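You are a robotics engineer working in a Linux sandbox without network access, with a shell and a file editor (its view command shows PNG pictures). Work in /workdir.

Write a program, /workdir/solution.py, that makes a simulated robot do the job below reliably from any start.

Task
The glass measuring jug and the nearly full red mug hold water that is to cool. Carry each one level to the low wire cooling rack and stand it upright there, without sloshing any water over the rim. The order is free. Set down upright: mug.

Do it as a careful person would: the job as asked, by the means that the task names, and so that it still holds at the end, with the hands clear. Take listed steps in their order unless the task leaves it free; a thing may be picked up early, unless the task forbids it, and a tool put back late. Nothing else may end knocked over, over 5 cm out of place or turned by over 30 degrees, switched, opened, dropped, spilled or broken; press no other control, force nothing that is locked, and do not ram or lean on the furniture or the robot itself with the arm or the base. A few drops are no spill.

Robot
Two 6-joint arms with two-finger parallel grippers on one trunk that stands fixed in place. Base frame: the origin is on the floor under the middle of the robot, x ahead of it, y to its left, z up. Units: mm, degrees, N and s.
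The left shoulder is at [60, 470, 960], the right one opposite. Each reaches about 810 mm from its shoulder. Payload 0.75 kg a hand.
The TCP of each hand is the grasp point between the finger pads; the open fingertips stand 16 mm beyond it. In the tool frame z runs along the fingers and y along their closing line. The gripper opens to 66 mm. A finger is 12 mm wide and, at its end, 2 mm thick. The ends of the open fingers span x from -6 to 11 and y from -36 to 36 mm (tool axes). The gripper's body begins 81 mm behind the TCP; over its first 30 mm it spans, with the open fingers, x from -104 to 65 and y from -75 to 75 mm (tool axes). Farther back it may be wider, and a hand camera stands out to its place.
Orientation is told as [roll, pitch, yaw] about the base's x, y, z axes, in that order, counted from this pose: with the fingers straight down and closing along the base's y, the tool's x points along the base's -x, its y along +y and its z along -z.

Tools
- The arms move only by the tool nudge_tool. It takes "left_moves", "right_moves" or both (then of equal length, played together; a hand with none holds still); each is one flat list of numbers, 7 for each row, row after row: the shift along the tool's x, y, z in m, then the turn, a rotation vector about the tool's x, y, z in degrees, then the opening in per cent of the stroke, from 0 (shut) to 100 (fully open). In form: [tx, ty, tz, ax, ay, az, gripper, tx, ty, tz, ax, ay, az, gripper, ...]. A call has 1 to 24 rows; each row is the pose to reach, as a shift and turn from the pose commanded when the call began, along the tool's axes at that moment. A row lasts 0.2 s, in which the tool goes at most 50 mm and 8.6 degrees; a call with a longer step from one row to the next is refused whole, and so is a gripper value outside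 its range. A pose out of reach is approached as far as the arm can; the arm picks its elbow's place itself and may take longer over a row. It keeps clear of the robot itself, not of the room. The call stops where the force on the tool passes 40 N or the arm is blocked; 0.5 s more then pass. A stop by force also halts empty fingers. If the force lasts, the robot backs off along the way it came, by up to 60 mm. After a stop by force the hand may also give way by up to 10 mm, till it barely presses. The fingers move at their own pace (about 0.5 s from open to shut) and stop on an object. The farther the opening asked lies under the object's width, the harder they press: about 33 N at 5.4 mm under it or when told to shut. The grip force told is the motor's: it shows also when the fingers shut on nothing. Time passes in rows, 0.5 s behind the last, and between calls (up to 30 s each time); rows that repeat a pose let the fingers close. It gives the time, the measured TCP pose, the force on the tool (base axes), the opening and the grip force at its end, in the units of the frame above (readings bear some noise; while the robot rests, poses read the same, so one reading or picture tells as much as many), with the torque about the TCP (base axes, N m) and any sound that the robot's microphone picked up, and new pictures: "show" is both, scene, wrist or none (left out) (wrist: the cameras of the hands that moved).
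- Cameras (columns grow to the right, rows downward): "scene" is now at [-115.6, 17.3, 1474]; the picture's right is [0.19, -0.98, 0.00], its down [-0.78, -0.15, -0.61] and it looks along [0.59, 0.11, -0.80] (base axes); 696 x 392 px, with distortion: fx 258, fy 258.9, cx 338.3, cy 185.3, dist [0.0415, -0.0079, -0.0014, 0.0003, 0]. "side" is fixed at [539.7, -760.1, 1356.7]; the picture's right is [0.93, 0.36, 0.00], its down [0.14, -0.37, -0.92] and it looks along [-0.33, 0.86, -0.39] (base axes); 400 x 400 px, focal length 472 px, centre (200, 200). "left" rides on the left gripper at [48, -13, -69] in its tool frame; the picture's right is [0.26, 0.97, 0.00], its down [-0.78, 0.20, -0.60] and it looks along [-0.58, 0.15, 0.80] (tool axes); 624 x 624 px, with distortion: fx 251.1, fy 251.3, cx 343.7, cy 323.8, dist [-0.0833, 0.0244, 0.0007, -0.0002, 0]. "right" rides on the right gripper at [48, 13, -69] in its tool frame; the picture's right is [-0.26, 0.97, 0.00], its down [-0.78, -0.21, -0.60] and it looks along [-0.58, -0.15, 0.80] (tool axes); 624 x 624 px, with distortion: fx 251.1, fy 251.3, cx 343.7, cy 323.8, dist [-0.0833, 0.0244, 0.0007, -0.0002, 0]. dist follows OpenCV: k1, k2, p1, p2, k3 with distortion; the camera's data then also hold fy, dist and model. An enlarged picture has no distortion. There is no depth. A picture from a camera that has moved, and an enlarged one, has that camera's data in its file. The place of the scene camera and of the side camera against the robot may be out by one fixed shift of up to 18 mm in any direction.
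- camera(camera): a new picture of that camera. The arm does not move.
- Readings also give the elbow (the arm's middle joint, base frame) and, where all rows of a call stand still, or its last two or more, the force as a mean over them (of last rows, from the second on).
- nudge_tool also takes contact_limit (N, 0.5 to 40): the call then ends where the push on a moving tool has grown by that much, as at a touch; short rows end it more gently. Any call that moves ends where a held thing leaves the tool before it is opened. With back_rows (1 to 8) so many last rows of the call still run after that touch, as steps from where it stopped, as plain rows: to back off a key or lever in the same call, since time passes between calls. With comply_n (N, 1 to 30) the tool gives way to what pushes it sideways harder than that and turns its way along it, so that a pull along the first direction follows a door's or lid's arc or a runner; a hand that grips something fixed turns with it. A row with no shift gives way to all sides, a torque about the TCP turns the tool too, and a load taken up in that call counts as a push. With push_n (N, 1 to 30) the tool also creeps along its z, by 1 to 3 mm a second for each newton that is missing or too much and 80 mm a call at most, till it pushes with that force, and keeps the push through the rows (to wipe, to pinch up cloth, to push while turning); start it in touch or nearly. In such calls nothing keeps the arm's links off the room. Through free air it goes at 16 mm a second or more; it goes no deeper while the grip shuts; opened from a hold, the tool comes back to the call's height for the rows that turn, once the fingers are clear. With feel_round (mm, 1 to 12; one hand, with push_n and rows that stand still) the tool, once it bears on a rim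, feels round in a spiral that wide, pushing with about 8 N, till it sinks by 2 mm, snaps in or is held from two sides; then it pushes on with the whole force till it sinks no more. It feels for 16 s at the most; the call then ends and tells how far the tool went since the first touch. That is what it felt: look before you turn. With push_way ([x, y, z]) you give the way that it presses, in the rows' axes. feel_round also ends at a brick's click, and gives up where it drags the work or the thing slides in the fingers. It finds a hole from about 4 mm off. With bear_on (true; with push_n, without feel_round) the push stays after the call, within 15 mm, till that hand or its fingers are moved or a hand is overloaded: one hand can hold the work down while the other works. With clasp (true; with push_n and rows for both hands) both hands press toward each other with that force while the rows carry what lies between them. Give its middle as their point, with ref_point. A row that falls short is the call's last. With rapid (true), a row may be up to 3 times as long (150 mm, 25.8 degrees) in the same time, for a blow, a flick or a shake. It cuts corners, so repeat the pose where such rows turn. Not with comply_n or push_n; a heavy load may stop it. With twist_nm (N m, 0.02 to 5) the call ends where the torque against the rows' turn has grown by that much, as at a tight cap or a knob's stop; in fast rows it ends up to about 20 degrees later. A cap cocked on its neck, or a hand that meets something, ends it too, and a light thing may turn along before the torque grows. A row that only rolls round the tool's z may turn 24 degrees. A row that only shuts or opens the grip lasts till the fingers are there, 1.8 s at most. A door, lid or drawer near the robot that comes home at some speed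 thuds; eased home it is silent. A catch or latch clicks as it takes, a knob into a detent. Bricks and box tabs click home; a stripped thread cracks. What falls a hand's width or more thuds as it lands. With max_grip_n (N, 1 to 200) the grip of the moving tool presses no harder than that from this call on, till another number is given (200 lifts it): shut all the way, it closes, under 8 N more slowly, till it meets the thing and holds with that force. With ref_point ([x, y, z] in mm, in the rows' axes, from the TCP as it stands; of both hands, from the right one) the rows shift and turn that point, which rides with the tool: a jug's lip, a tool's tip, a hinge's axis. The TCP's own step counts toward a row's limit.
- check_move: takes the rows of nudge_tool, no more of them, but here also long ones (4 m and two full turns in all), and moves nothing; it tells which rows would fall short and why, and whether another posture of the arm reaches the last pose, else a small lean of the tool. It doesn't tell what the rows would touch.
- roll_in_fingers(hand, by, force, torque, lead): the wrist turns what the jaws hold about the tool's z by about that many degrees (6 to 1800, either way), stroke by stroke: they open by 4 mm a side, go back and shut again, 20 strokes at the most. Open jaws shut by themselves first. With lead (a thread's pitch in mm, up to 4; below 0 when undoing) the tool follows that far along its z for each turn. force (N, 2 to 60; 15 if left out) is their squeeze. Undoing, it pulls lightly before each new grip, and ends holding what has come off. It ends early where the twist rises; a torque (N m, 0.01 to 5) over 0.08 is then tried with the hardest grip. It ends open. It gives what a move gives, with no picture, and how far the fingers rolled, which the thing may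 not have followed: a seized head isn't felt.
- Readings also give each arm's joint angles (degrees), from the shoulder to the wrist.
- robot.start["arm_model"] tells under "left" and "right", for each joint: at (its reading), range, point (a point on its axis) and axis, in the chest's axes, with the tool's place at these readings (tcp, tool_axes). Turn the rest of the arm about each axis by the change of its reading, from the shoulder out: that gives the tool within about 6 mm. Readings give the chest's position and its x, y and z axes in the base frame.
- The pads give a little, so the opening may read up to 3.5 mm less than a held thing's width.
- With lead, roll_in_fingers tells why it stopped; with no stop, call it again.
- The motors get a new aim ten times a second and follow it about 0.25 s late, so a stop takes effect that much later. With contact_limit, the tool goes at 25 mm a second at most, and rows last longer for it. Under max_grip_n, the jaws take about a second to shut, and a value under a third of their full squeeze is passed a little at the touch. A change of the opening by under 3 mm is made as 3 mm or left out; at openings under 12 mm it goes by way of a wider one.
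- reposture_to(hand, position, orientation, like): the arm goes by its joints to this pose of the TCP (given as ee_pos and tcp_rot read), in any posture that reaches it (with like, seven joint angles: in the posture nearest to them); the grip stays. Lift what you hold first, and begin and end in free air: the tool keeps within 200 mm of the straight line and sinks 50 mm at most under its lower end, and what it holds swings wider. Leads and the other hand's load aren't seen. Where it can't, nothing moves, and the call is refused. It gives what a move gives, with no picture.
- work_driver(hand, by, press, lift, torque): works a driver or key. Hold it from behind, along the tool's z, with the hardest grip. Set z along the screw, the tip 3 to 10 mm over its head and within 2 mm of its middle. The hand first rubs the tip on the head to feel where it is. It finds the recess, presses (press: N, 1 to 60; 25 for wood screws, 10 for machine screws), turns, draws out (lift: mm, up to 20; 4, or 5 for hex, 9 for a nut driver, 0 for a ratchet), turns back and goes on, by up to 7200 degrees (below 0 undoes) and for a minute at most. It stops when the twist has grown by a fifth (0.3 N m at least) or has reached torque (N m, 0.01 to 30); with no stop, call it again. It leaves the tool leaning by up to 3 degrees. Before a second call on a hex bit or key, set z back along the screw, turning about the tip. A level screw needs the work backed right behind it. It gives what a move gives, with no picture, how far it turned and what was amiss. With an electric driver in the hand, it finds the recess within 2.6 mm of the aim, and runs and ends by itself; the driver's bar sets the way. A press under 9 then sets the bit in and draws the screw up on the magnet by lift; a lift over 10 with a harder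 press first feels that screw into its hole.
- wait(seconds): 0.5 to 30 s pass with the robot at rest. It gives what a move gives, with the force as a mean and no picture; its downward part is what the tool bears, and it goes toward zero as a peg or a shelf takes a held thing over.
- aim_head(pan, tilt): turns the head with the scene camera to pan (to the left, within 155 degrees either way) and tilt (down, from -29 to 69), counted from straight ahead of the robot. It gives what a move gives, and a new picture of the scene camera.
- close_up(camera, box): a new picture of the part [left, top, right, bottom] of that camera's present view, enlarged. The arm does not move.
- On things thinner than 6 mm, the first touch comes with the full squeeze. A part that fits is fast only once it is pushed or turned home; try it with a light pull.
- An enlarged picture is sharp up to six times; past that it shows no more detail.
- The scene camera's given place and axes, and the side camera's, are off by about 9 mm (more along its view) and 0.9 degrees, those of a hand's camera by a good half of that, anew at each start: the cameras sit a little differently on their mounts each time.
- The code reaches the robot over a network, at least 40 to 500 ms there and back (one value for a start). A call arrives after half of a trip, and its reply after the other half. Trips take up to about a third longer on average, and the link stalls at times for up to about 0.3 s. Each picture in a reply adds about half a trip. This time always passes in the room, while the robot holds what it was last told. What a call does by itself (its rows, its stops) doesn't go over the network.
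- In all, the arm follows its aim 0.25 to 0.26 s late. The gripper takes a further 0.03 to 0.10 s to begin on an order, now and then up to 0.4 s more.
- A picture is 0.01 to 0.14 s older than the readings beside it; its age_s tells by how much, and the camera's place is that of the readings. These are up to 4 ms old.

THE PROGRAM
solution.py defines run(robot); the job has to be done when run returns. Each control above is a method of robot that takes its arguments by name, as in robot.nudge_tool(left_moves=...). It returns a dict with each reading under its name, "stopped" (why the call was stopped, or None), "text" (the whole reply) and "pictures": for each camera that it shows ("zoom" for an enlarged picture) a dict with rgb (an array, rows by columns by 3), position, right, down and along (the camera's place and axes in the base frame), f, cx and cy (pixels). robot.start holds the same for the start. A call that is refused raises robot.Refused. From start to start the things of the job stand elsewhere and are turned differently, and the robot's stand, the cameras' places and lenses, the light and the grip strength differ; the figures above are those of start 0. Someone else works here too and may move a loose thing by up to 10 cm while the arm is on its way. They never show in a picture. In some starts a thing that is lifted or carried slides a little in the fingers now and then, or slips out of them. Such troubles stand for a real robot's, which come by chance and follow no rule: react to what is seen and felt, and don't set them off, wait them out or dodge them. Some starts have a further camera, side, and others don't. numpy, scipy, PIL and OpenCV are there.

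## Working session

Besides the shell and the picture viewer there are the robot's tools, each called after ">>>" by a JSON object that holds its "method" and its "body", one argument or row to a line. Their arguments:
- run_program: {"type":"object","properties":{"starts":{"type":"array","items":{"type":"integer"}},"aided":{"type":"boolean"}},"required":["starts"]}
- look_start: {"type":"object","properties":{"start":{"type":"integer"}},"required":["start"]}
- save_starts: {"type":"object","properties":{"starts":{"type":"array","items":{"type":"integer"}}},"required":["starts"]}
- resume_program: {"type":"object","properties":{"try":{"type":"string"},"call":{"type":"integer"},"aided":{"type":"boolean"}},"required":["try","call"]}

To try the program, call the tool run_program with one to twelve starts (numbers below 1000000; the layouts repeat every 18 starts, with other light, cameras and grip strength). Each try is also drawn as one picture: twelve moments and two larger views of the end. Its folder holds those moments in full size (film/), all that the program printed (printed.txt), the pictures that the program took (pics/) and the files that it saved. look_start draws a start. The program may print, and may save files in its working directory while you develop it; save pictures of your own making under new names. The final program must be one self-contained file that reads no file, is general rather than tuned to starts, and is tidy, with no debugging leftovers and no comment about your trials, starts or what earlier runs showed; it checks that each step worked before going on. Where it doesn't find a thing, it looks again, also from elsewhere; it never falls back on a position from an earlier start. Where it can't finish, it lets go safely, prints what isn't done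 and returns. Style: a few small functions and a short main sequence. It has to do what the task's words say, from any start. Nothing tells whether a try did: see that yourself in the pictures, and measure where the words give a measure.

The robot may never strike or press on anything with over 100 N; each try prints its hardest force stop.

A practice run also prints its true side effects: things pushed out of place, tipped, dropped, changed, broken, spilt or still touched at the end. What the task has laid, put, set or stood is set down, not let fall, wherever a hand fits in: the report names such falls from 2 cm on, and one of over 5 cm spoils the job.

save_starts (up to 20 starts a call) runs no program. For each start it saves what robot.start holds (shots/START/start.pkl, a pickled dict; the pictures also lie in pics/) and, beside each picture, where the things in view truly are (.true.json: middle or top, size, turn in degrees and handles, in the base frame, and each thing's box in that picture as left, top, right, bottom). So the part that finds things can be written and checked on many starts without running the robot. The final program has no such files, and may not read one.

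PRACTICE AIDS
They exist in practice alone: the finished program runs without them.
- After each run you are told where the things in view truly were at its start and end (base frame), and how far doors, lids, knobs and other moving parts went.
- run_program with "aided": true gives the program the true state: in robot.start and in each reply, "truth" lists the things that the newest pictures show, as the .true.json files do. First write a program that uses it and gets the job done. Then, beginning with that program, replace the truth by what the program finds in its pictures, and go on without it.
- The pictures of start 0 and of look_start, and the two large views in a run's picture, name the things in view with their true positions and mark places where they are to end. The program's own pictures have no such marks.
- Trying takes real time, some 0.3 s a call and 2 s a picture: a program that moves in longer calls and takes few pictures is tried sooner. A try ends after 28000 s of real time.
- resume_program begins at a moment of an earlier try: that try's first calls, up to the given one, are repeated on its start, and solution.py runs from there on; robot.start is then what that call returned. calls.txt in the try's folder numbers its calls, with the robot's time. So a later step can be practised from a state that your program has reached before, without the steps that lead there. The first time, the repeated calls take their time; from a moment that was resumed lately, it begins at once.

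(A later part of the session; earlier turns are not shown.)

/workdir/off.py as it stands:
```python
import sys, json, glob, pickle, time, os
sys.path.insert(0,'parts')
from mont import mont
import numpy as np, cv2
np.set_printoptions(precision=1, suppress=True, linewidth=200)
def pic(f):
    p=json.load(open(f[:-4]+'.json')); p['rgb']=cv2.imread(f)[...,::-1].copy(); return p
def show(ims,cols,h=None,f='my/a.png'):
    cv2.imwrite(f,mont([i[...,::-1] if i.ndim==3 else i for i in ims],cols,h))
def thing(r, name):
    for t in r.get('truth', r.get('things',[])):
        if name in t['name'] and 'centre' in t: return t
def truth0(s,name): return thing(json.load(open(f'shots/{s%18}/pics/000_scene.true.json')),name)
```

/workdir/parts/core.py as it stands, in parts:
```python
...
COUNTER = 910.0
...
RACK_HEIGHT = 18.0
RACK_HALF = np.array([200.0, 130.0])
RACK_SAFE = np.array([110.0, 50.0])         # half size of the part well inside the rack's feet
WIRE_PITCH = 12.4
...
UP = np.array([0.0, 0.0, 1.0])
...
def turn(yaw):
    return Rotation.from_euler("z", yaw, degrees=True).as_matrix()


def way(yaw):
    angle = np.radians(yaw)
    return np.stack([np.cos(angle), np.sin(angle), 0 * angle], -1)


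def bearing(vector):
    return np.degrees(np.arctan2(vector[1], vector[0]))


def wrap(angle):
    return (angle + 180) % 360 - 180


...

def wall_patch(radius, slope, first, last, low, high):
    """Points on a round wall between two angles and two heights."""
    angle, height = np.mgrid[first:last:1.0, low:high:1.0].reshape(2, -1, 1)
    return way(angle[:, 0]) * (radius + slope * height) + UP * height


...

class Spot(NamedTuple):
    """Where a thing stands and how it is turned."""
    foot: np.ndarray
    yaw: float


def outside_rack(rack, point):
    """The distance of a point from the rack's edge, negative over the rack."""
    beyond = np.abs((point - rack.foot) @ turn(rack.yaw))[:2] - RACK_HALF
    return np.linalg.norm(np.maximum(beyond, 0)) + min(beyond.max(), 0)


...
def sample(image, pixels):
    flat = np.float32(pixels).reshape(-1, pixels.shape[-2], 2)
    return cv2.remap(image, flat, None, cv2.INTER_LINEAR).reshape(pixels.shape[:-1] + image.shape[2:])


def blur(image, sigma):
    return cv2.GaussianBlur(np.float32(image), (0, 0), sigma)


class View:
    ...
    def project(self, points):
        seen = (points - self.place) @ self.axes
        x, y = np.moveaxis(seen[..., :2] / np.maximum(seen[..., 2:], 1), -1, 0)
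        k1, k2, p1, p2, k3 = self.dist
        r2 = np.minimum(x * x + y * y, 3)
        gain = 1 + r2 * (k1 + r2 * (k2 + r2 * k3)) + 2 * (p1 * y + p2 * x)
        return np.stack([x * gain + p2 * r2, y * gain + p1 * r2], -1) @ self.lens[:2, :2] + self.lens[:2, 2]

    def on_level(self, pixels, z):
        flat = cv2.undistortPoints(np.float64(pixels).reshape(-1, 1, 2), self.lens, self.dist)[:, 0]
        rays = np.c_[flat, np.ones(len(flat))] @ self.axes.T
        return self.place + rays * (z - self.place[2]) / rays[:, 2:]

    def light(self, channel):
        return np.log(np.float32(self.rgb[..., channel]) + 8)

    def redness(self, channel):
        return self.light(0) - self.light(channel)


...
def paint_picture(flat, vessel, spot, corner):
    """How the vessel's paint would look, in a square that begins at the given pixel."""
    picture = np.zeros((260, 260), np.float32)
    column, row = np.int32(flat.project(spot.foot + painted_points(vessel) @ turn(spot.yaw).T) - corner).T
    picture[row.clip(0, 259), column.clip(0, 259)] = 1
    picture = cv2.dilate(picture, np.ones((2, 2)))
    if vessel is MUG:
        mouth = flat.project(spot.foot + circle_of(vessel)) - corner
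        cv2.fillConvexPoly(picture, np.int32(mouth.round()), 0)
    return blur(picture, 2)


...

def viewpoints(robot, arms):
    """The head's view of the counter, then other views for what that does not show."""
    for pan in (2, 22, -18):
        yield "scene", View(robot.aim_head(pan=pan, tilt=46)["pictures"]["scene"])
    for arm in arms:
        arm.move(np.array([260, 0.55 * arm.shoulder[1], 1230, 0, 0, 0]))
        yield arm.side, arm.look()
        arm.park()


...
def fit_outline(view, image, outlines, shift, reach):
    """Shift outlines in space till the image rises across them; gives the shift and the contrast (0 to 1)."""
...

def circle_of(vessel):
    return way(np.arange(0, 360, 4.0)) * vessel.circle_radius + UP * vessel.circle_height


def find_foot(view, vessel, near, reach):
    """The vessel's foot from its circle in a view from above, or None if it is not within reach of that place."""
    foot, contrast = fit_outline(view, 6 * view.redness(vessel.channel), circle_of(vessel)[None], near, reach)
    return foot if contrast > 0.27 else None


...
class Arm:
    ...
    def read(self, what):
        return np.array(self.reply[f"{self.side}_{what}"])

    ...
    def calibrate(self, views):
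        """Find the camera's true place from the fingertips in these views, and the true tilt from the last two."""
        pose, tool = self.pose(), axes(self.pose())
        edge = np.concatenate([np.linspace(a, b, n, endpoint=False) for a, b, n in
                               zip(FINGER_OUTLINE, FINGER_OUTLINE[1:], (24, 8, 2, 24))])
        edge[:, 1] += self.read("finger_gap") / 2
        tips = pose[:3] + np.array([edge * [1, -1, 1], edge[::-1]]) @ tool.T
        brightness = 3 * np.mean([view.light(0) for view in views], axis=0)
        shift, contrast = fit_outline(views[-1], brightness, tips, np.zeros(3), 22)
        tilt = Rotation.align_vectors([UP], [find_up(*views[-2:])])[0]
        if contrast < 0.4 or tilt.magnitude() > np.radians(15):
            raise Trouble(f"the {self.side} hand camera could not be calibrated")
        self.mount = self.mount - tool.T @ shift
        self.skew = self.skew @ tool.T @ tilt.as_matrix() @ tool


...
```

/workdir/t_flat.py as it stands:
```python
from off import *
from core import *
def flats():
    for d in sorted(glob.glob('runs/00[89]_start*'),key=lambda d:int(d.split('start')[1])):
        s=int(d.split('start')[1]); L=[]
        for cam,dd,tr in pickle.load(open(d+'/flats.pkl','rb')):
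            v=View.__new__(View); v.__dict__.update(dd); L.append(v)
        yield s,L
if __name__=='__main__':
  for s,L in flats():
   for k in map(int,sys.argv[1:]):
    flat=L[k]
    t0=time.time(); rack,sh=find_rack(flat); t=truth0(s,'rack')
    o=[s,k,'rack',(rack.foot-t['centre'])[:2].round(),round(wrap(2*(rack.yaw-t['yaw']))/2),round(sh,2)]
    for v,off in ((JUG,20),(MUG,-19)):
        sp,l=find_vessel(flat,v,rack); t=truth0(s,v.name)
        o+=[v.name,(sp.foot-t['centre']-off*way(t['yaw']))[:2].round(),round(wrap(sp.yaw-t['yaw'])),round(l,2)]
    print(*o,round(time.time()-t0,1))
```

```bash
cd /workdir && cat > t3.py <<'EOF'
from t_flat import *
import core
def rack_from_wave(flat, fine, fx, fy):
    row, column = np.indices(fine.shape, np.float32)
    phase = 2 * np.pi * (fx * column + fy * row)
    wires = sum(k*np.hypot(blur(fine * np.cos(k * phase), 12), blur(fine * np.sin(k * phase), 12)) for k in (1, 2))
    wires = np.clip(wires / np.median(wires) - 1.3, 0, 1)
    shape = np.zeros((481, 481), np.float32)
    corners = cv2.boxPoints(((240, 240), tuple(2 * RACK_HALF), bearing((fx, fy))))
    cv2.fillConvexPoly(shape, np.int32(corners.round()), 1)
    filled = cv2.filter2D(wires, -1, shape / shape.sum(), borderType=cv2.BORDER_CONSTANT)
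    _, share, _, middle = cv2.minMaxLoc(blur(filled,8))
    return share, Spot(flat.on_level(middle, COUNTER + RACK_HEIGHT)[0] - UP * RACK_HEIGHT, bearing((fy, fx))), wires
def find_rack(flat):
    fine = np.clip(flat.light(2) - blur(flat.light(2), 5), -0.4, 0.4)
    fy, fx = np.meshgrid(np.fft.fftfreq(2048), np.fft.rfftfreq(2048), indexing="ij")
    power = np.abs(np.fft.rfft2(fine, (2048, 2048))) * (np.abs(np.hypot(fx, fy) * WIRE_PITCH - 1) < 0.07)
    peaks = [(power * half).argmax() for half in (np.abs(fy) < fx, np.abs(fy) >= fx)]
    return [rack_from_wave(flat, fine, fx.flat[peak], fy.flat[peak]) for peak in peaks]
ims=[];E=[]
for s,L in flats():
    t=truth0(s,'rack'); o=[s]
    for k in (0,1):
        t0=time.time();R=sorted(find_rack(L[k]),key=lambda r:-r[0]); sh,rack,w=R[0]
        o+=[(rack.foot-t['centre'])[:2].round(),round(wrap(2*(rack.yaw-t['yaw']))/2),round(sh,2),round(R[1][0],2),round(time.time()-t0,1),'|']
        E.append((rack.foot-t['centre'])[:2])
        if k==0 and s in (6,12,14,24): ims+=[np.uint8(255*w),np.uint8(255*R[1][2])]
    print(*o)
print(np.mean(E,0),np.std(E,0))
show(ims,2,200)
EOF
python3 t3.py
```

```text
0 [-10.  -4.] -1 0.89 0.48 0.8 | [-11.  -3.] -1 0.9 0.5 0.7 |
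1 [-23.  10.] 1 0.96 0.37 0.7 | [-23.  13.] 1 0.97 0.58 0.8 |
2 [-13.  -0.] -1 0.96 0.38 0.7 | [-16.   4.] 0 0.96 0.42 0.6 |
3 [-15.   4.] -1 0.95 0.57 0.7 | [-12.   2.] 0 0.95 0.67 0.8 |
4 [-13.  18.] 1 0.88 0.56 0.5 | [-10.  22.] 1 0.89 0.65 0.5 |
5 [-12.  20.] 0 0.95 0.45 0.5 | [-15.  22.] 0 0.96 0.5 0.5 |
6 [  6. -12.] 0 0.87 0.46 0.6 | [ 5. -3.] 1 0.89 0.53 0.6 |
7 [-2. -4.] 0 0.96 0.39 0.6 | [2. 6.] 0 0.98 0.47 0.5 |
8 [-16.  18.] 1 0.95 0.33 0.5 | [-13.  20.] 2 0.97 0.41 0.6 |
9 [-10. -17.] 0 0.97 0.32 0.5 | [ -5. -16.] 0 0.98 0.35 0.7 |
10 [-6. -4.] -1 0.96 0.44 0.7 | [-11.  -4.] -1 0.96 0.65 0.5 |
11 [-6. -5.] -1 0.92 0.44 0.5 | [-5. -5.] -1 0.95 0.49 0.7 |
12 [-25.  -2.] -1 0.93 0.42 0.6 | [-16.  -6.] -1 0.94 0.48 0.5 |
13 [ 7. 17.] 0 0.99 0.43 0.6 | [-2. 17.] 0 0.99 0.45 0.5 |
14 [-38.  18.] 1 0.85 0.57 0.5 | [-38.  16.] 1 0.86 0.66 0.5 |
15 [-2. 10.] 1 0.94 0.44 0.5 | [ 0. 11.] 1 0.95 0.57 0.5 |
16 [21. 14.] 0 0.98 0.45 0.6 | [11. 21.] 0 0.98 0.52 0.6 |
17 [-22.  11.] 0 0.94 0.57 0.6 | [-28.   2.] 0 0.92 0.62 0.7 |
19 [-28.   2.] 0 0.93 0.44 0.7 | [-28.  -2.] 1 0.94 0.43 0.8 |
22 [ 2. 18.] 0 0.92 0.56 0.8 | [-11.  21.] -1 0.92 0.69 0.8 |
24 [-5. -3.] 2 0.89 0.44 0.7 | [ 0. -8.] 1 0.92 0.64 0.7 |
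26 [-4. -1.] 0 0.95 0.35 0.7 | [-7.  4.] 0 0.95 0.4 0.7 |
[-10.2   5.5] [12.1 11. ]
```

View /workdir/my/a.png

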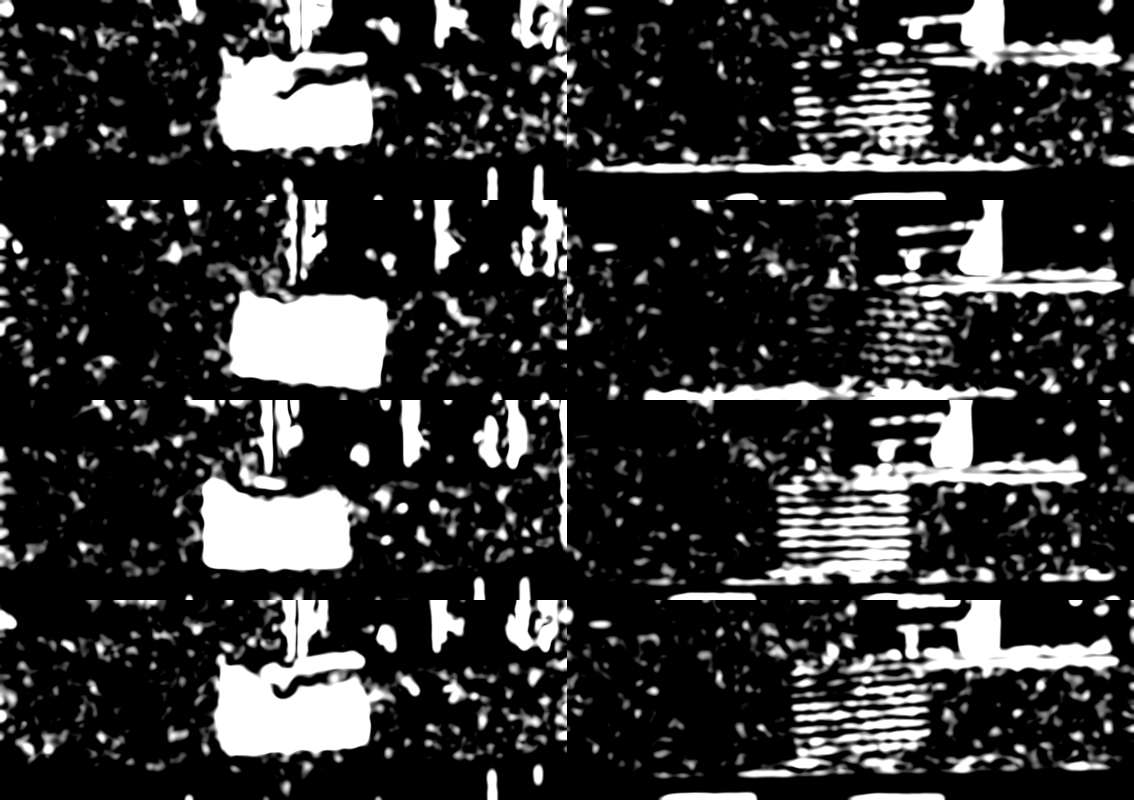

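```bash
cd /workdir && python3 - <<'EOF'
import re
s=open('parts/core.py').read()
a=s.index('def find_rack(flat):'); b=s.index('def viewpoints(')
new='''def fit_rack(flat, fine, wave):
    """The rack's spot if its wires make this wave (cycles a pixel), and the share of it that they fill."""
    phase = 2 * np.pi * np.tensordot(wave[::-1], np.indices(fine.shape), 1)
    wires = sum(k * np.hypot(blur(fine * np.cos(k * phase), 12), blur(fine * np.sin(k * phase), 12)) for k in (1, 2))
    wires /= np.median(wires[flat.rgb.any(2)])
    yaw = bearing(wave[::-1])
    corners = RACK_CORNERS @ turn(yaw).T
    shape = cv2.fillConvexPoly(np.zeros((481, 481)), np.int32(240.5 - corners[:, 1::-1]), 1)
    filled = cv2.filter2D(np.clip(wires - 1.3, 0, 1), -1, shape / shape.sum(), borderType=cv2.BORDER_CONSTANT)
    _, share, _, middle = cv2.minMaxLoc(filled)
    near = flat.on_level(middle, COUNTER + RACK_HEIGHT)[0] - UP * RACK_HEIGHT
    foot, _ = fit_outline(flat, -wires / 4, polyline(corners, (20, 13, 20, 13))[None], near, (30, 30, 0))
    return Spot(np.r_[foot[:2], COUNTER], yaw), share


def find_rack(flat):
    """The rack is the rectangle that is filled by evenly spaced parallel wires; None if there is none."""
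    fine = np.clip(flat.light(2) - blur(flat.light(2), 5), -0.4, 0.4)
    fy, fx = np.meshgrid(np.fft.fftfreq(2048), np.fft.rfftfreq(2048), indexing="ij")
    power = np.abs(np.fft.rfft2(fine, (2048, 2048))) * (np.abs(np.hypot(fx, fy) * WIRE_PITCH - 1) < 0.07)
    peaks = [(power * half).argmax() for half in (np.abs(fy) < fx, np.abs(fy) >= fx)]
    rack, share = max((fit_rack(flat, fine, (fx.flat[i], fy.flat[i])) for i in peaks), key=lambda fit: fit[1])
    return rack, share


def paint_mask(view, vessel):
    """Where the picture has the mug's red glaze or the jug's thin orange strokes."""
    red = blur(view.redness(1), 1)
    glaze = np.clip(5 * (red - 0.6), 0, 1) * (view.redness(2) < 1.5 * red)
    if vessel is MUG:
        return glaze
    near_mug = cv2.dilate(cv2.erode(glaze, np.ones((25, 25))), np.ones((121, 121)))
    strokes = cv2.morphologyEx(blur(view.rgb @ [1, -1.6, 0.6], 1), cv2.MORPH_TOPHAT, np.ones((25, 25)))
    return np.clip(6 * (strokes / blur(view.rgb[..., 0] + 30.0, 10) - 0.12), 0, 1) * (1 - near_mug)


def find_yaw(view, paint, vessel, foot):
    """The turn of the vessel at which the most of its marks fall on paint, and the share that do."""
    yaws = np.arange(0, 360, 4)
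    shares = sample(paint, view.project(foot + vessel.marks @ [turn(yaw).T for yaw in yaws])).mean(1)
    return yaws[shares.argmax()], shares.max()


def find_vessel(flat, vessel, rack):
    """Look for the upright vessel's circle wherever much of its paint is seen; None if it is not there."""
    paint = blur(paint_mask(flat, vessel), 2)
    amount = blur(paint, 25)
    out = []
    for _ in range(4):
        pixel = cv2.minMaxLoc(amount)[3]
        cv2.circle(amount, pixel, 70, 0, -1)
        near = flat.on_level(pixel, COUNTER + 55)[0] - UP * 55
        near[2] += RACK_HEIGHT if rack and outside_rack(rack, near) < 0 else 0
        foot, contrast = fit_outline(flat, 6 * flat.redness(vessel.channel), circle_of(vessel)[None], near, (90, 90, 0))
        yaw, share = find_yaw(flat, paint, vessel, foot)
        out.append((Spot(foot, yaw), contrast, share))
    return out


'''
s=s[:a]+new+s[b:]
s=s.replace('''RACK_SAFE =''','''RACK_CORNERS = np.c_[RACK_HALF * [[-1, -1], [1, -1], [1, 1], [-1, 1], [-1, -1]], [RACK_HEIGHT] * 5]
RACK_SAFE =''',1)
a=s.index('def wall_patch('); b=s.index('class Spot(')
s=s[:a]+'''def polyline(corners, counts):
    return np.concatenate([np.linspace(a, b, n, endpoint=False) for a, b, n in zip(corners, corners[1:], counts)])


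def arc(radius, height, first=0, last=360):
    return way(np.arange(first, last, 4.0)) * radius + UP * height


# ---------------------------------------------------------------- the things

class Vessel(NamedTuple):
    name: str
    height: float
    foot_radius: float
    circle: np.ndarray      # what shows best from above: the mug's rim, the jug's water line
    channel: int            # the colour that is weaker against red outside that circle
    marks: np.ndarray       # painted points that tell the turn, with the handle on the x axis
    wall_radius: float      # where the fingers pinch
    wall_slant: float       # the wall's taper plus what the pads give under the load
    depth: float            # of the fingertips under the rim


JUG_SCALES = np.concatenate([arc(46.6 + 0.138 * h, h, 253, 327) for h in (23, 37, 50, 62, 74)]
                            + [arc(46.6 + 0.138 * h, h, 103, 167) for h in (25, 42, 57, 71)])
MUG_HANDLE = np.concatenate([arc(radius, height, -4, 5) for radius, height in ((52, 86), (60, 83), (67, 77), (73, 68))])
JUG = Vessel("jug", 111, 47, arc(47.8, 35.3), 2, JUG_SCALES, 57.5, 11, 38)
MUG = Vessel("mug", 95, 39, arc(37.5, 94.0), 1, MUG_HANDLE, 37.0, 3, 17)


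'''+s[b:]
a=s.index('def circle_of('); b=s.index('def find_foot(')
s=s[:a]+s[b:]
s=s.replace('circle_of(vessel)','vessel.circle')
open('parts/core.py','w').write(s)
EOF
cat > t4.py <<'EOF'
from t_flat import *
E=[]
for s,L in flats():
   for k in map(int,sys.argv[1:]):
    flat=L[k]
    t0=time.time(); rack,sh=find_rack(flat); t=truth0(s,'rack')
    o=[s,k,(rack.foot-t['centre'])[:2].round(),round(sh,2)]; E.append((rack.foot-t['centre'])[:2])
    for v,off,dy in ((JUG,20,180),(MUG,-19,0)):
        t=truth0(s,v.name); o+=['\n    ' if 0 else '||',v.name]; last=[]
        for sp,c,l in find_vessel(flat,v,rack):
            e=(sp.foot-t['centre']-off*way(t['yaw']))[:2]
            if any(np.linalg.norm(e-x)<5 for x in last): continue
            last.append(e)
            o+=[f"({e[0]:.0f},{e[1]:.0f},{wrap(sp.yaw-t['yaw']-dy):.0f})" if np.linalg.norm(e)<60 else 'X', f'{c:.2f}/{l:.2f}']
    print(*o,round(time.time()-t0,1))
print(np.mean(E,0),np.std(E,0))
EOF
python3 t4.py 0
```

```text
0 0 [ 3. -3.] 0.91 || jug (21,8,-26) 0.28/0.31 || mug (-10,-9,17) 0.75/1.00 2.4
1 0 [-20.   4.] 0.98 || jug (-10,18,4) 0.33/0.35 X 0.22/0.14 X 0.21/0.08 || mug (-16,19,-85) 0.72/1.00 2.3
2 0 [-1. -3.] 0.97 || jug (1,9,0) 0.38/0.23 X 0.18/0.00 || mug (-4,1,-34) 0.50/1.00 2.1
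3 0 [-6.  3.] 0.95 || jug (39,34,1) 0.27/0.28 X 0.25/0.09 X 0.20/0.15 || mug (-7,-6,145) 0.55/1.00 2.2
4 0 [ 4. 23.] 0.89 || jug (-3,14,4) 0.27/0.42 || mug (3,19,-53) 0.75/1.00 2.3
5 0 [ 1. 14.] 0.97 || jug (-2,12,-2) 0.35/0.34 X 0.23/0.02 X 0.22/0.05 X 0.25/0.03 || mug (-5,27,-69) 0.75/1.00 2.0
6 0 [ 21. -18.] 0.89 || jug (-2,-29,7) 0.25/0.03 X 0.50/0.03 || mug (20,-10,-135) 0.71/1.00 1.9
7 0 [ 8. -1.] 0.97 || jug (0,-32,-15) 0.27/0.35 X 0.20/0.00 || mug (7,-2,58) 0.58/1.00 2.0
8 0 [-10.  21.] 0.96 || jug (1,27,-14) 0.27/0.29 || mug (-9,25,-120) 0.72/1.00 2.4
9 0 [ -2. -22.] 0.99 || jug (-8,-22,-3) 0.25/0.34 (-14,-22,9) 0.22/0.42 || mug (-5,-7,164) 0.82/1.00 2.3
10 0 [ 5. -7.] 0.97 || jug (28,7,-2) 0.30/0.35 X 0.24/0.09 || mug (-8,1,-136) 0.73/1.00 2.0
11 0 [ 6. -2.] 0.93 || jug (16,1,-2) 0.34/0.29 X 0.47/0.13 X 0.26/0.02 || mug (6,-1,-142) 0.80/1.00 1.7
12 0 [-10. -11.] 0.94 || jug (-27,-12,-7) 0.30/0.28 X 0.30/0.12 || mug (-6,-5,123) 0.67/1.00 1.9
13 0 [15. 10.] 0.99 || jug (22,31,1) 0.36/0.39 X 0.38/0.28 || mug (11,8,-168) 0.67/1.00 2.2
14 0 [-18.  15.] 0.87 || jug (-41,-2,6) 0.33/0.10 X 0.19/0.01 X 0.28/0.00 || mug (-18,24,-42) 0.76/1.00 2.3
15 0 [ 5. 14.] 0.94 || jug (25,44,-13) 0.25/0.31 X 0.21/0.00 X 0.54/0.06 || mug (7,5,-151) 0.59/1.00 2.3
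16 0 [24. 16.] 0.99 || jug (31,19,-2) 0.48/0.44 || mug (21,14,-23) 0.85/1.00 (17,16,-19) 0.86/1.00 2.1
17 0 [-7. 19.] 0.95 || jug (11,27,3) 0.32/0.24 X 0.49/0.14 || mug (-7,2,105) 0.48/1.00 2.1
19 0 [-15.  12.] 0.95 || jug (-2,14,0) 0.34/0.36 X 0.24/0.10 || mug (-19,6,-85) 0.74/1.00 2.3
22 0 [14. 23.] 0.93 || jug (30,25,4) 0.30/0.39 X 0.25/0.00 (17,17,4) 0.29/0.39 || mug (5,19,-53) 0.71/1.00 2.3
24 0 [  9. -11.] 0.9 || jug (-11,-11,-5) 0.33/0.09 X 0.41/0.05 X 0.21/0.00 || mug (14,-5,-135) 0.68/1.00 2.3
26 0 [ 7. -3.] 0.96 || jug (29,-0,-6) 0.26/0.26 (-9,-17,6) 0.27/0.37 || mug (-3,6,-120) 0.78/1.00 2.0
[1.5 4.2] [11.5 13. ]
```

```bash
cd /workdir && python3 - <<'EOF'
s=open('parts/core.py').read()
a=s.index('def find_vessel('); b=s.index('def viewpoints(')
s=s[:a]+'''def match_vessel(flat, paint, vessel, pixel, floor):
    """The spot near a pixel where the vessel's paint and its pale inside match best, and their likeness."""
    foot = flat.on_level(pixel, floor + 50)[0] - UP * 50
    corner = np.subtract(pixel, 130)

    def likeness(image, expected):
        window = cv2.getRectSubPix(image, (421, 421), pixel)
        return cv2.matchTemplate(window, blur(expected, 2), cv2.TM_CCOEFF_NORMED)

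    inside = cv2.fillConvexPoly(np.zeros((261, 261)), np.int32(flat.project(foot + vessel.circle) - corner), 1)
    pale = likeness(-blur(flat.redness(vessel.channel), 3), inside)
    matches = []
    for yaw in range(0, 360, 8):
        painted = np.zeros_like(inside)
        column, row = np.int32(flat.project(foot + vessel.marks @ turn(yaw).T) - corner).clip(0, 260).T
        painted[row, column] = 1
        painted = cv2.dilate(painted, np.ones((5, 5))) * (1 - inside if vessel is MUG else 1)
        pl = likeness(paint, painted)
        _, score, _, shift = cv2.minMaxLoc(pl + pale / 2)
        matches.append((score, yaw, shift, pl[shift[::-1]], pale[shift[::-1]]))
    score, yaw, shift, *more = max(matches)
    return Spot(flat.on_level(np.add(pixel, shift) - 80, floor + 50)[0] - UP * 50, yaw), more


def find_vessel(flat, vessel, rack):
    """Match the upright vessel wherever much of its paint is seen; None if it is not there."""
    paint = blur(paint_mask(flat, vessel), 2)
    amount = blur(paint, 25)
    out = []
    for _ in range(4):
        pixel = cv2.minMaxLoc(amount)[3]
        cv2.circle(amount, pixel, 90, 0, -1)
        on_rack = rack is not None and outside_rack(rack, flat.on_level(pixel, COUNTER + 60)[0]) < 0
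        sp, more = match_vessel(flat, paint, vessel, pixel, COUNTER + on_rack * RACK_HEIGHT)
        out.append((sp, *more))
    return out


'''+s[b:]
a=s.index('JUG_SCALES ='); b=s.index('class Spot(')
s=s[:a]+'''JUG_SCALES = np.concatenate([arc(46.6 + 0.138 * h, h, first, last) for first, last, heights in (
    (253, 327, (23, 37, 50, 62, 74)), (282, 297, (87,)), (103, 167, (25, 42, 57, 71)), (116, 142, (88,)))
    for h in heights])
MUG_GLAZE = np.concatenate([arc(37, h) for h in range(5, 95, 3)] + [
    arc(43 + r * np.cos(a), 53 + r * np.sin(a), -4, 5) for r in (28, 33) for a in np.arange(-1.5, 1.5, 0.1)])
JUG = Vessel("jug", 111, 47, arc(47.8, 35.3), 2, JUG_SCALES, 57.5, 11, 38)
MUG = Vessel("mug", 95, 39, arc(37.5, 94.0), 1, MUG_GLAZE, 37.0, 3, 17)


'''+s[b:]
open('parts/core.py','w').write(s)
EOF
python3 t4.py 0
```

```text
0 0 [ 3. -3.] 0.91 || jug (3,-15,-2) 0.67/0.26 X 0.20/0.37 X 0.20/0.18 || mug (-6,-12,13) 0.98/0.16 (-29,-26,-43) 0.65/-0.07 4.6
1 0 [-20.   4.] 0.98 || jug (-24,-7,0) 0.67/0.02 X 0.36/0.14 X 0.40/0.12 || mug (-14,18,-5) 0.94/0.12 (-48,-13,-133) 0.50/-0.19 3.6
2 0 [-1. -3.] 0.97 || jug (-6,6,4) 0.64/0.15 X 0.22/0.24 X 0.22/0.40 || mug (-3,-1,-34) 0.97/0.16 (-23,-7,-58) 0.72/-0.07 3.8
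3 0 [-6.  3.] 0.95 || jug (3,11,-3) 0.57/0.01 X 0.38/0.08 (20,27,-3) 0.44/0.18 X 0.38/0.08 || mug (-4,-8,165) 0.98/0.12 (-28,-25,109) 0.61/-0.09 3.8
4 0 [ 4. 23.] 0.89 || jug (-6,13,-4) 0.60/0.31 (-25,6,12) 0.52/0.30 || mug (7,15,-5) 0.95/0.16 (-10,10,-77) 0.79/-0.07 3.8
5 0 [ 1. 14.] 0.97 || jug (-5,13,2) 0.62/0.32 X 0.56/0.07 X 0.36/0.16 X 0.36/0.20 || mug (-1,22,-1) 0.95/0.14 (-15,18,-89) 0.81/-0.03 3.9
6 0 [ 21. -18.] 0.89 || jug (51,2,19) 0.48/0.37 (56,11,11) 0.49/0.37 X 0.28/0.20 || mug (23,-13,1) 0.96/0.21 (0,-23,-167) 0.65/-0.10 3.1
7 0 [ 8. -1.] 0.97 || jug (-3,-21,5) 0.70/0.35 X 0.31/0.26 X 0.26/0.30 || mug (9,-5,-2) 0.95/0.17 (-9,-1,-18) 0.77/-0.13 3.5
8 0 [-10.  21.] 0.96 || jug (-23,12,2) 0.66/-0.12 X 0.35/0.11 X 0.30/0.18 || mug (-5,22,4) 0.95/0.16 (-34,8,-156) 0.58/-0.19 3.4
9 0 [ -2. -22.] 0.99 || jug (-11,-21,1) 0.58/0.30 X 0.23/0.17 || mug (-2,-10,168) 0.98/0.18 (-31,-29,128) 0.56/-0.12 4.7
10 0 [ 5. -7.] 0.97 || jug (7,-15,2) 0.69/0.22 X 0.63/0.05 X 0.57/0.02 || mug (-7,-2,-124) 0.95/0.15 (-29,-2,20) 0.71/-0.18 3.5
11 0 [ 6. -2.] 0.93 || jug (-5,-13,2) 0.64/0.12 X 0.36/0.14 X 0.48/-0.05 || mug (8,-5,6) 0.97/0.17 (-4,-4,14) 0.79/-0.08 3.8
12 0 [-10. -11.] 0.94 || jug (-27,-11,-7) 0.45/0.53 X 0.36/0.09 X 0.37/0.10 X 0.37/0.25 || mug (-5,-7,-1) 0.97/0.17 (-19,-3,-1) 0.77/-0.15 4.2
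13 0 [15. 10.] 0.99 || jug (16,28,1) 0.56/-0.03 X 0.31/0.24 X 0.26/0.15 || mug (15,6,-160) 0.97/0.20 (-10,-9,152) 0.59/-0.02 3.1
14 0 [-18.  15.] 0.87 || jug (-20,10,10) 0.48/0.45 (-36,-6,10) 0.54/0.55 X 0.27/-0.03 X 0.18/0.20 || mug (-19,23,-2) 0.96/0.13 (-46,4,-90) 0.66/-0.03 3.1
15 0 [ 5. 14.] 0.94 || jug (0,10,7) 0.60/0.18 X 0.34/0.25 X 0.30/0.18 || mug (9,1,5) 0.97/0.19 (-17,-15,173) 0.57/-0.11 3.9
16 0 [24. 16.] 0.99 || jug (25,13,2) 0.67/0.05 X 0.35/0.01 (-55,-5,-54) 0.40/0.19 || mug (22,14,1) 0.97/0.18 (-18,-17,-95) 0.44/-0.06 4.1
17 0 [-7. 19.] 0.95 || jug (6,19,-165) 0.47/-0.08 (12,7,-173) 0.45/-0.07 X 0.34/0.11 X 0.28/-0.06 || mug (-6,2,-3) 0.95/0.15 (-27,-10,77) 0.64/-0.05 4.2
19 0 [-15.  12.] 0.95 || jug (-18,-13,0) 0.65/0.05 X 0.32/0.09 || mug (-19,5,-5) 0.94/0.12 4.1
22 0 [14. 23.] 0.93 || jug (18,19,-4) 0.61/0.30 X 0.31/0.23 || mug (10,16,-5) 0.96/0.14 (-8,11,-77) 0.78/-0.08 4.3
24 0 [  9. -11.] 0.9 || jug (30,8,19) 0.46/0.36 X 0.29/0.09 X 0.30/0.22 || mug (17,-9,1) 0.97/0.13 (-3,-7,17) 0.75/-0.21 3.4
26 0 [ 7. -3.] 0.96 || jug (-1,-15,2) 0.65/-0.05 X 0.37/0.10 || mug (-1,5,4) 0.95/0.14 (-24,6,20) 0.71/-0.25 3.3
[1.5 4.2] [11.5 13. ]
```

```bash
cd /workdir && cat > t5.py <<'EOF'
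from t_flat import *
F=dict(flats()); ims=[]
for s in (6,14,24,12,17,1):
    flat=F[s][0]; t=truth0(s,'jug'); foot=np.array(t['centre'])+20*way(t['yaw']); foot[2]=910
    c=tuple(flat.project(foot+UP*55))
    cut=lambda im: cv2.getRectSubPix(im,(261,261),c)
    e=np.zeros((261,261),np.uint8); col,row=np.int32(flat.project(foot+JUG.marks@turn(t['yaw']+180).T)-c+130).T; e[row,col]=255; e=cv2.dilate(e,np.ones((5,5)))
    col,row=np.int32(flat.project(foot+JUG.circle)-c+130).T; e[row,col]=255
    rgb=blur(flat.rgb,1.5); Lg=np.log(rgb+8)
    hue=Lg@[1,-1.7,0.7]
    yel=Lg[...,1]-Lg[...,2]
    ims+=[cut(flat.rgb),e,cut(np.uint8(255*paint_mask(flat,JUG))),cut(np.uint8(np.clip(hue*500+50,0,255))),cut(np.uint8(np.clip(yel*400,0,255)))]
show(ims,10,200)
EOF
python3 t5.py
```

```text
(no output)
```

View /workdir/my/a.png

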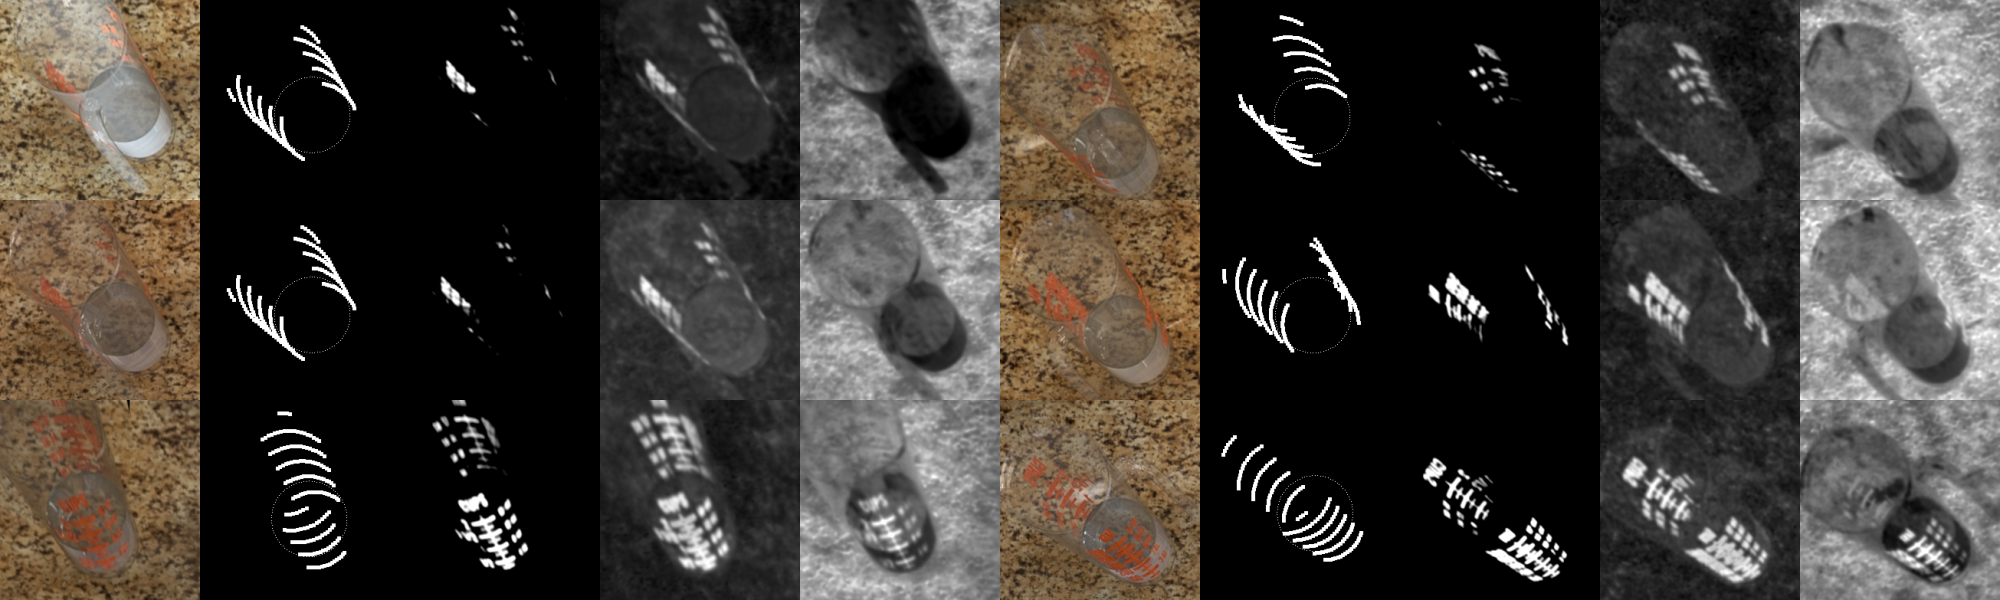

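```bash
cd /workdir && python3 - <<'EOF'
s=open('parts/core.py').read()
s=s.replace('''    def light(self, channel):
        return np.log(np.float32(self.rgb[..., channel]) + 8)

    def redness(self, channel):
        return self.light(0) - self.light(channel)
''','''    def tint(self, weights):
        return np.log(np.float32(self.rgb) + 8) @ np.float32(weights)
''')
s=s.replace('''UP = np''','''# Weights of log red, green and blue. Granite and grey are alike in ORANGE, the jug's print and grey in YELLOW.
BRIGHT, RED, ORANGE, YELLOW = (0.2, 0.3, 0.5), (1, -1, 0), (1, -1.7, 0.7), (-0.5, 1.85, -1.35)
UP = np''',1)
s=s.replace("    channel: int            # the colour that is weaker against red outside that circle","    outside: tuple          # the tint that is stronger outside that circle")
s=s.replace("35.3), 2,","35.3), YELLOW,").replace("94.0), 1,","94.0), RED,")
s=s.replace("flat.light(2)","flat.tint(BRIGHT)").replace("view.light(0)","view.tint(BRIGHT)").replace("redness(vessel.channel)","tint(vessel.outside)")
a=s.index('    red = blur(view.redness(1), 1)'); b=s.index('def find_yaw(')
s=s[:a]+'''    orange = blur(view.tint(ORANGE), 1.2)
    glaze = np.clip(5 * (orange - 0.5), 0, 1)
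    if vessel is MUG:
        return glaze
    near_mug = cv2.dilate(cv2.erode(glaze, np.ones((25, 25))), np.ones((181, 181)))
    strokes = cv2.morphologyEx(orange, cv2.MORPH_TOPHAT, np.ones((35, 35)))
    return np.clip(7 * (strokes - 0.08), 0, 1) * (1 - near_mug)


'''+s[b:]
open('parts/core.py','w').write(s)
EOF
python3 t4.py 0; python3 -c "
from t_flat import *
F=dict(flats())
show([np.uint8(255*np.dstack([paint_mask(f,MUG),paint_mask(f,JUG),f.rgb[...,1]/400])) for f in [F[s][0] for s in (0,6,11,13,14,17)]+[F[6][3],F[14][4]]],2,220)
"
```

```text
0 0 [ 3. -3.] 0.91 || jug (2,-14,-2) 0.68/0.45 X 0.22/0.40 X 0.29/-0.04 || mug (-5,-13,13) 0.98/0.17 (-29,-26,-43) 0.65/-0.07 3.8
1 0 [-20.   4.] 0.98 || jug (-25,-7,0) 0.68/0.38 X 0.29/0.13 X 0.18/0.39 || mug (-14,18,-5) 0.94/0.12 4.3
2 0 [-1. -3.] 0.97 || jug (-6,6,4) 0.70/0.44 X 0.28/0.22 X 0.08/0.37 || mug (-3,-1,-34) 0.98/0.16 (-21,4,-18) 0.80/-0.17 4.5
3 0 [-6.  3.] 0.96 || jug (2,10,-3) 0.62/0.36 X 0.18/0.27 X 0.17/0.39 || mug (-4,-8,165) 0.98/0.12 (-28,-22,117) 0.62/-0.11 3.9
4 0 [ 4. 23.] 0.9 || jug (-5,12,-4) 0.64/0.50 X 0.33/0.03 X 0.20/0.35 || mug (7,15,-5) 0.94/0.16 (-10,10,-69) 0.78/-0.07 3.4
5 0 [ 1. 14.] 0.97 || jug (-5,11,-6) 0.68/0.51 X 0.40/0.07 X 0.25/0.41 || mug (-1,22,-1) 0.95/0.14 (-14,18,-89) 0.81/-0.02 3.1
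6 0 [ 21. -18.] 0.88 || jug (51,4,19) 0.52/0.41 X 0.27/0.34 (54,9,11) 0.55/0.42 X 0.28/0.31 || mug (23,-13,1) 0.96/0.21 (0,-23,-167) 0.64/-0.10 3.8
7 0 [ 9. -1.] 0.97 || jug (-3,-21,5) 0.73/0.51 X 0.26/0.19 X 0.29/0.07 || mug (11,-5,6) 0.95/0.18 (-8,-1,-18) 0.77/-0.12 4.3
8 0 [-8. 16.] 0.97 || jug (-25,13,2) 0.67/0.29 X 0.30/0.35 || mug (-4,21,-124) 0.95/0.17 (-33,7,-156) 0.59/-0.18 3.7
9 0 [ -2. -22.] 0.99 || jug (-10,-24,-7) 0.62/0.53 X 0.18/0.39 X 0.14/0.05 || mug (-1,-10,-176) 0.98/0.18 (-31,-29,128) 0.56/-0.12 3.2
10 0 [ 5. -7.] 0.98 || jug (7,-15,2) 0.71/0.46 X 0.32/0.29 X 0.41/0.31 || mug (-7,-2,-124) 0.96/0.15 (-29,-10,-164) 0.67/-0.13 3.2
11 0 [ 6. -1.] 0.93 || jug (-7,-13,2) 0.61/0.43 X 0.34/0.10 X 0.24/0.24 || mug (8,-5,6) 0.97/0.17 (-4,-4,14) 0.79/-0.08 2.9
12 0 [-10. -11.] 0.95 || jug (-27,-11,-7) 0.52/0.53 X 0.21/0.35 X 0.34/0.12 || mug (-5,-7,-1) 0.96/0.17 (-19,-3,-1) 0.77/-0.15 3.1
13 0 [15. 10.] 1.0 || jug (16,28,1) 0.60/0.34 X 0.51/0.01 X 0.29/0.39 || mug (15,5,-160) 0.97/0.20 (-10,-9,160) 0.59/-0.02 3.0
14 0 [-18.  15.] 0.87 || jug X 0.33/0.33 X 0.26/0.40 X 0.22/-0.04 X 0.26/0.35 || mug (-19,23,-2) 0.95/0.13 (-46,5,-90) 0.65/-0.04 3.7
15 0 [ 5. 15.] 0.94 || jug (-3,12,7) 0.61/0.47 X 0.42/0.33 X 0.38/0.25 || mug (9,2,5) 0.97/0.19 (-17,-15,173) 0.57/-0.11 4.0
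16 0 [24. 16.] 0.99 || jug (24,12,2) 0.64/0.43 X 0.27/0.33 X 0.28/0.44 || mug (22,14,1) 0.97/0.18 (-17,-17,-95) 0.44/-0.06 3.4
17 0 [-7. 18.] 0.95 || jug (13,27,3) 0.50/0.37 X 0.38/0.21 X 0.27/0.21 || mug (-6,2,-3) 0.95/0.15 (-27,-10,77) 0.64/-0.05 3.1
19 0 [-15.  12.] 0.95 || jug (-20,-13,0) 0.68/0.49 X 0.22/0.36 X 0.39/0.02 || mug (-19,4,-77) 0.94/0.12 3.9
22 0 [14. 23.] 0.94 || jug (22,20,-4) 0.66/0.47 X 0.24/0.35 X 0.11/0.04 X 0.28/0.26 || mug (10,16,-5) 0.95/0.14 (-7,11,-69) 0.78/-0.08 3.0
24 0 [ 10. -11.] 0.9 || jug (30,9,19) 0.54/0.38 X 0.13/0.07 || mug (17,-9,1) 0.96/0.13 (-3,-7,17) 0.74/-0.21 3.9
26 0 [ 7. -3.] 0.96 || jug (-2,-15,2) 0.66/0.40 X 0.28/0.48 X 0.33/0.22 || mug (1,3,-116) 0.94/0.16 (-24,-9,-148) 0.65/-0.14 4.2
[1.7 4. ] [11.5 12.7]
```

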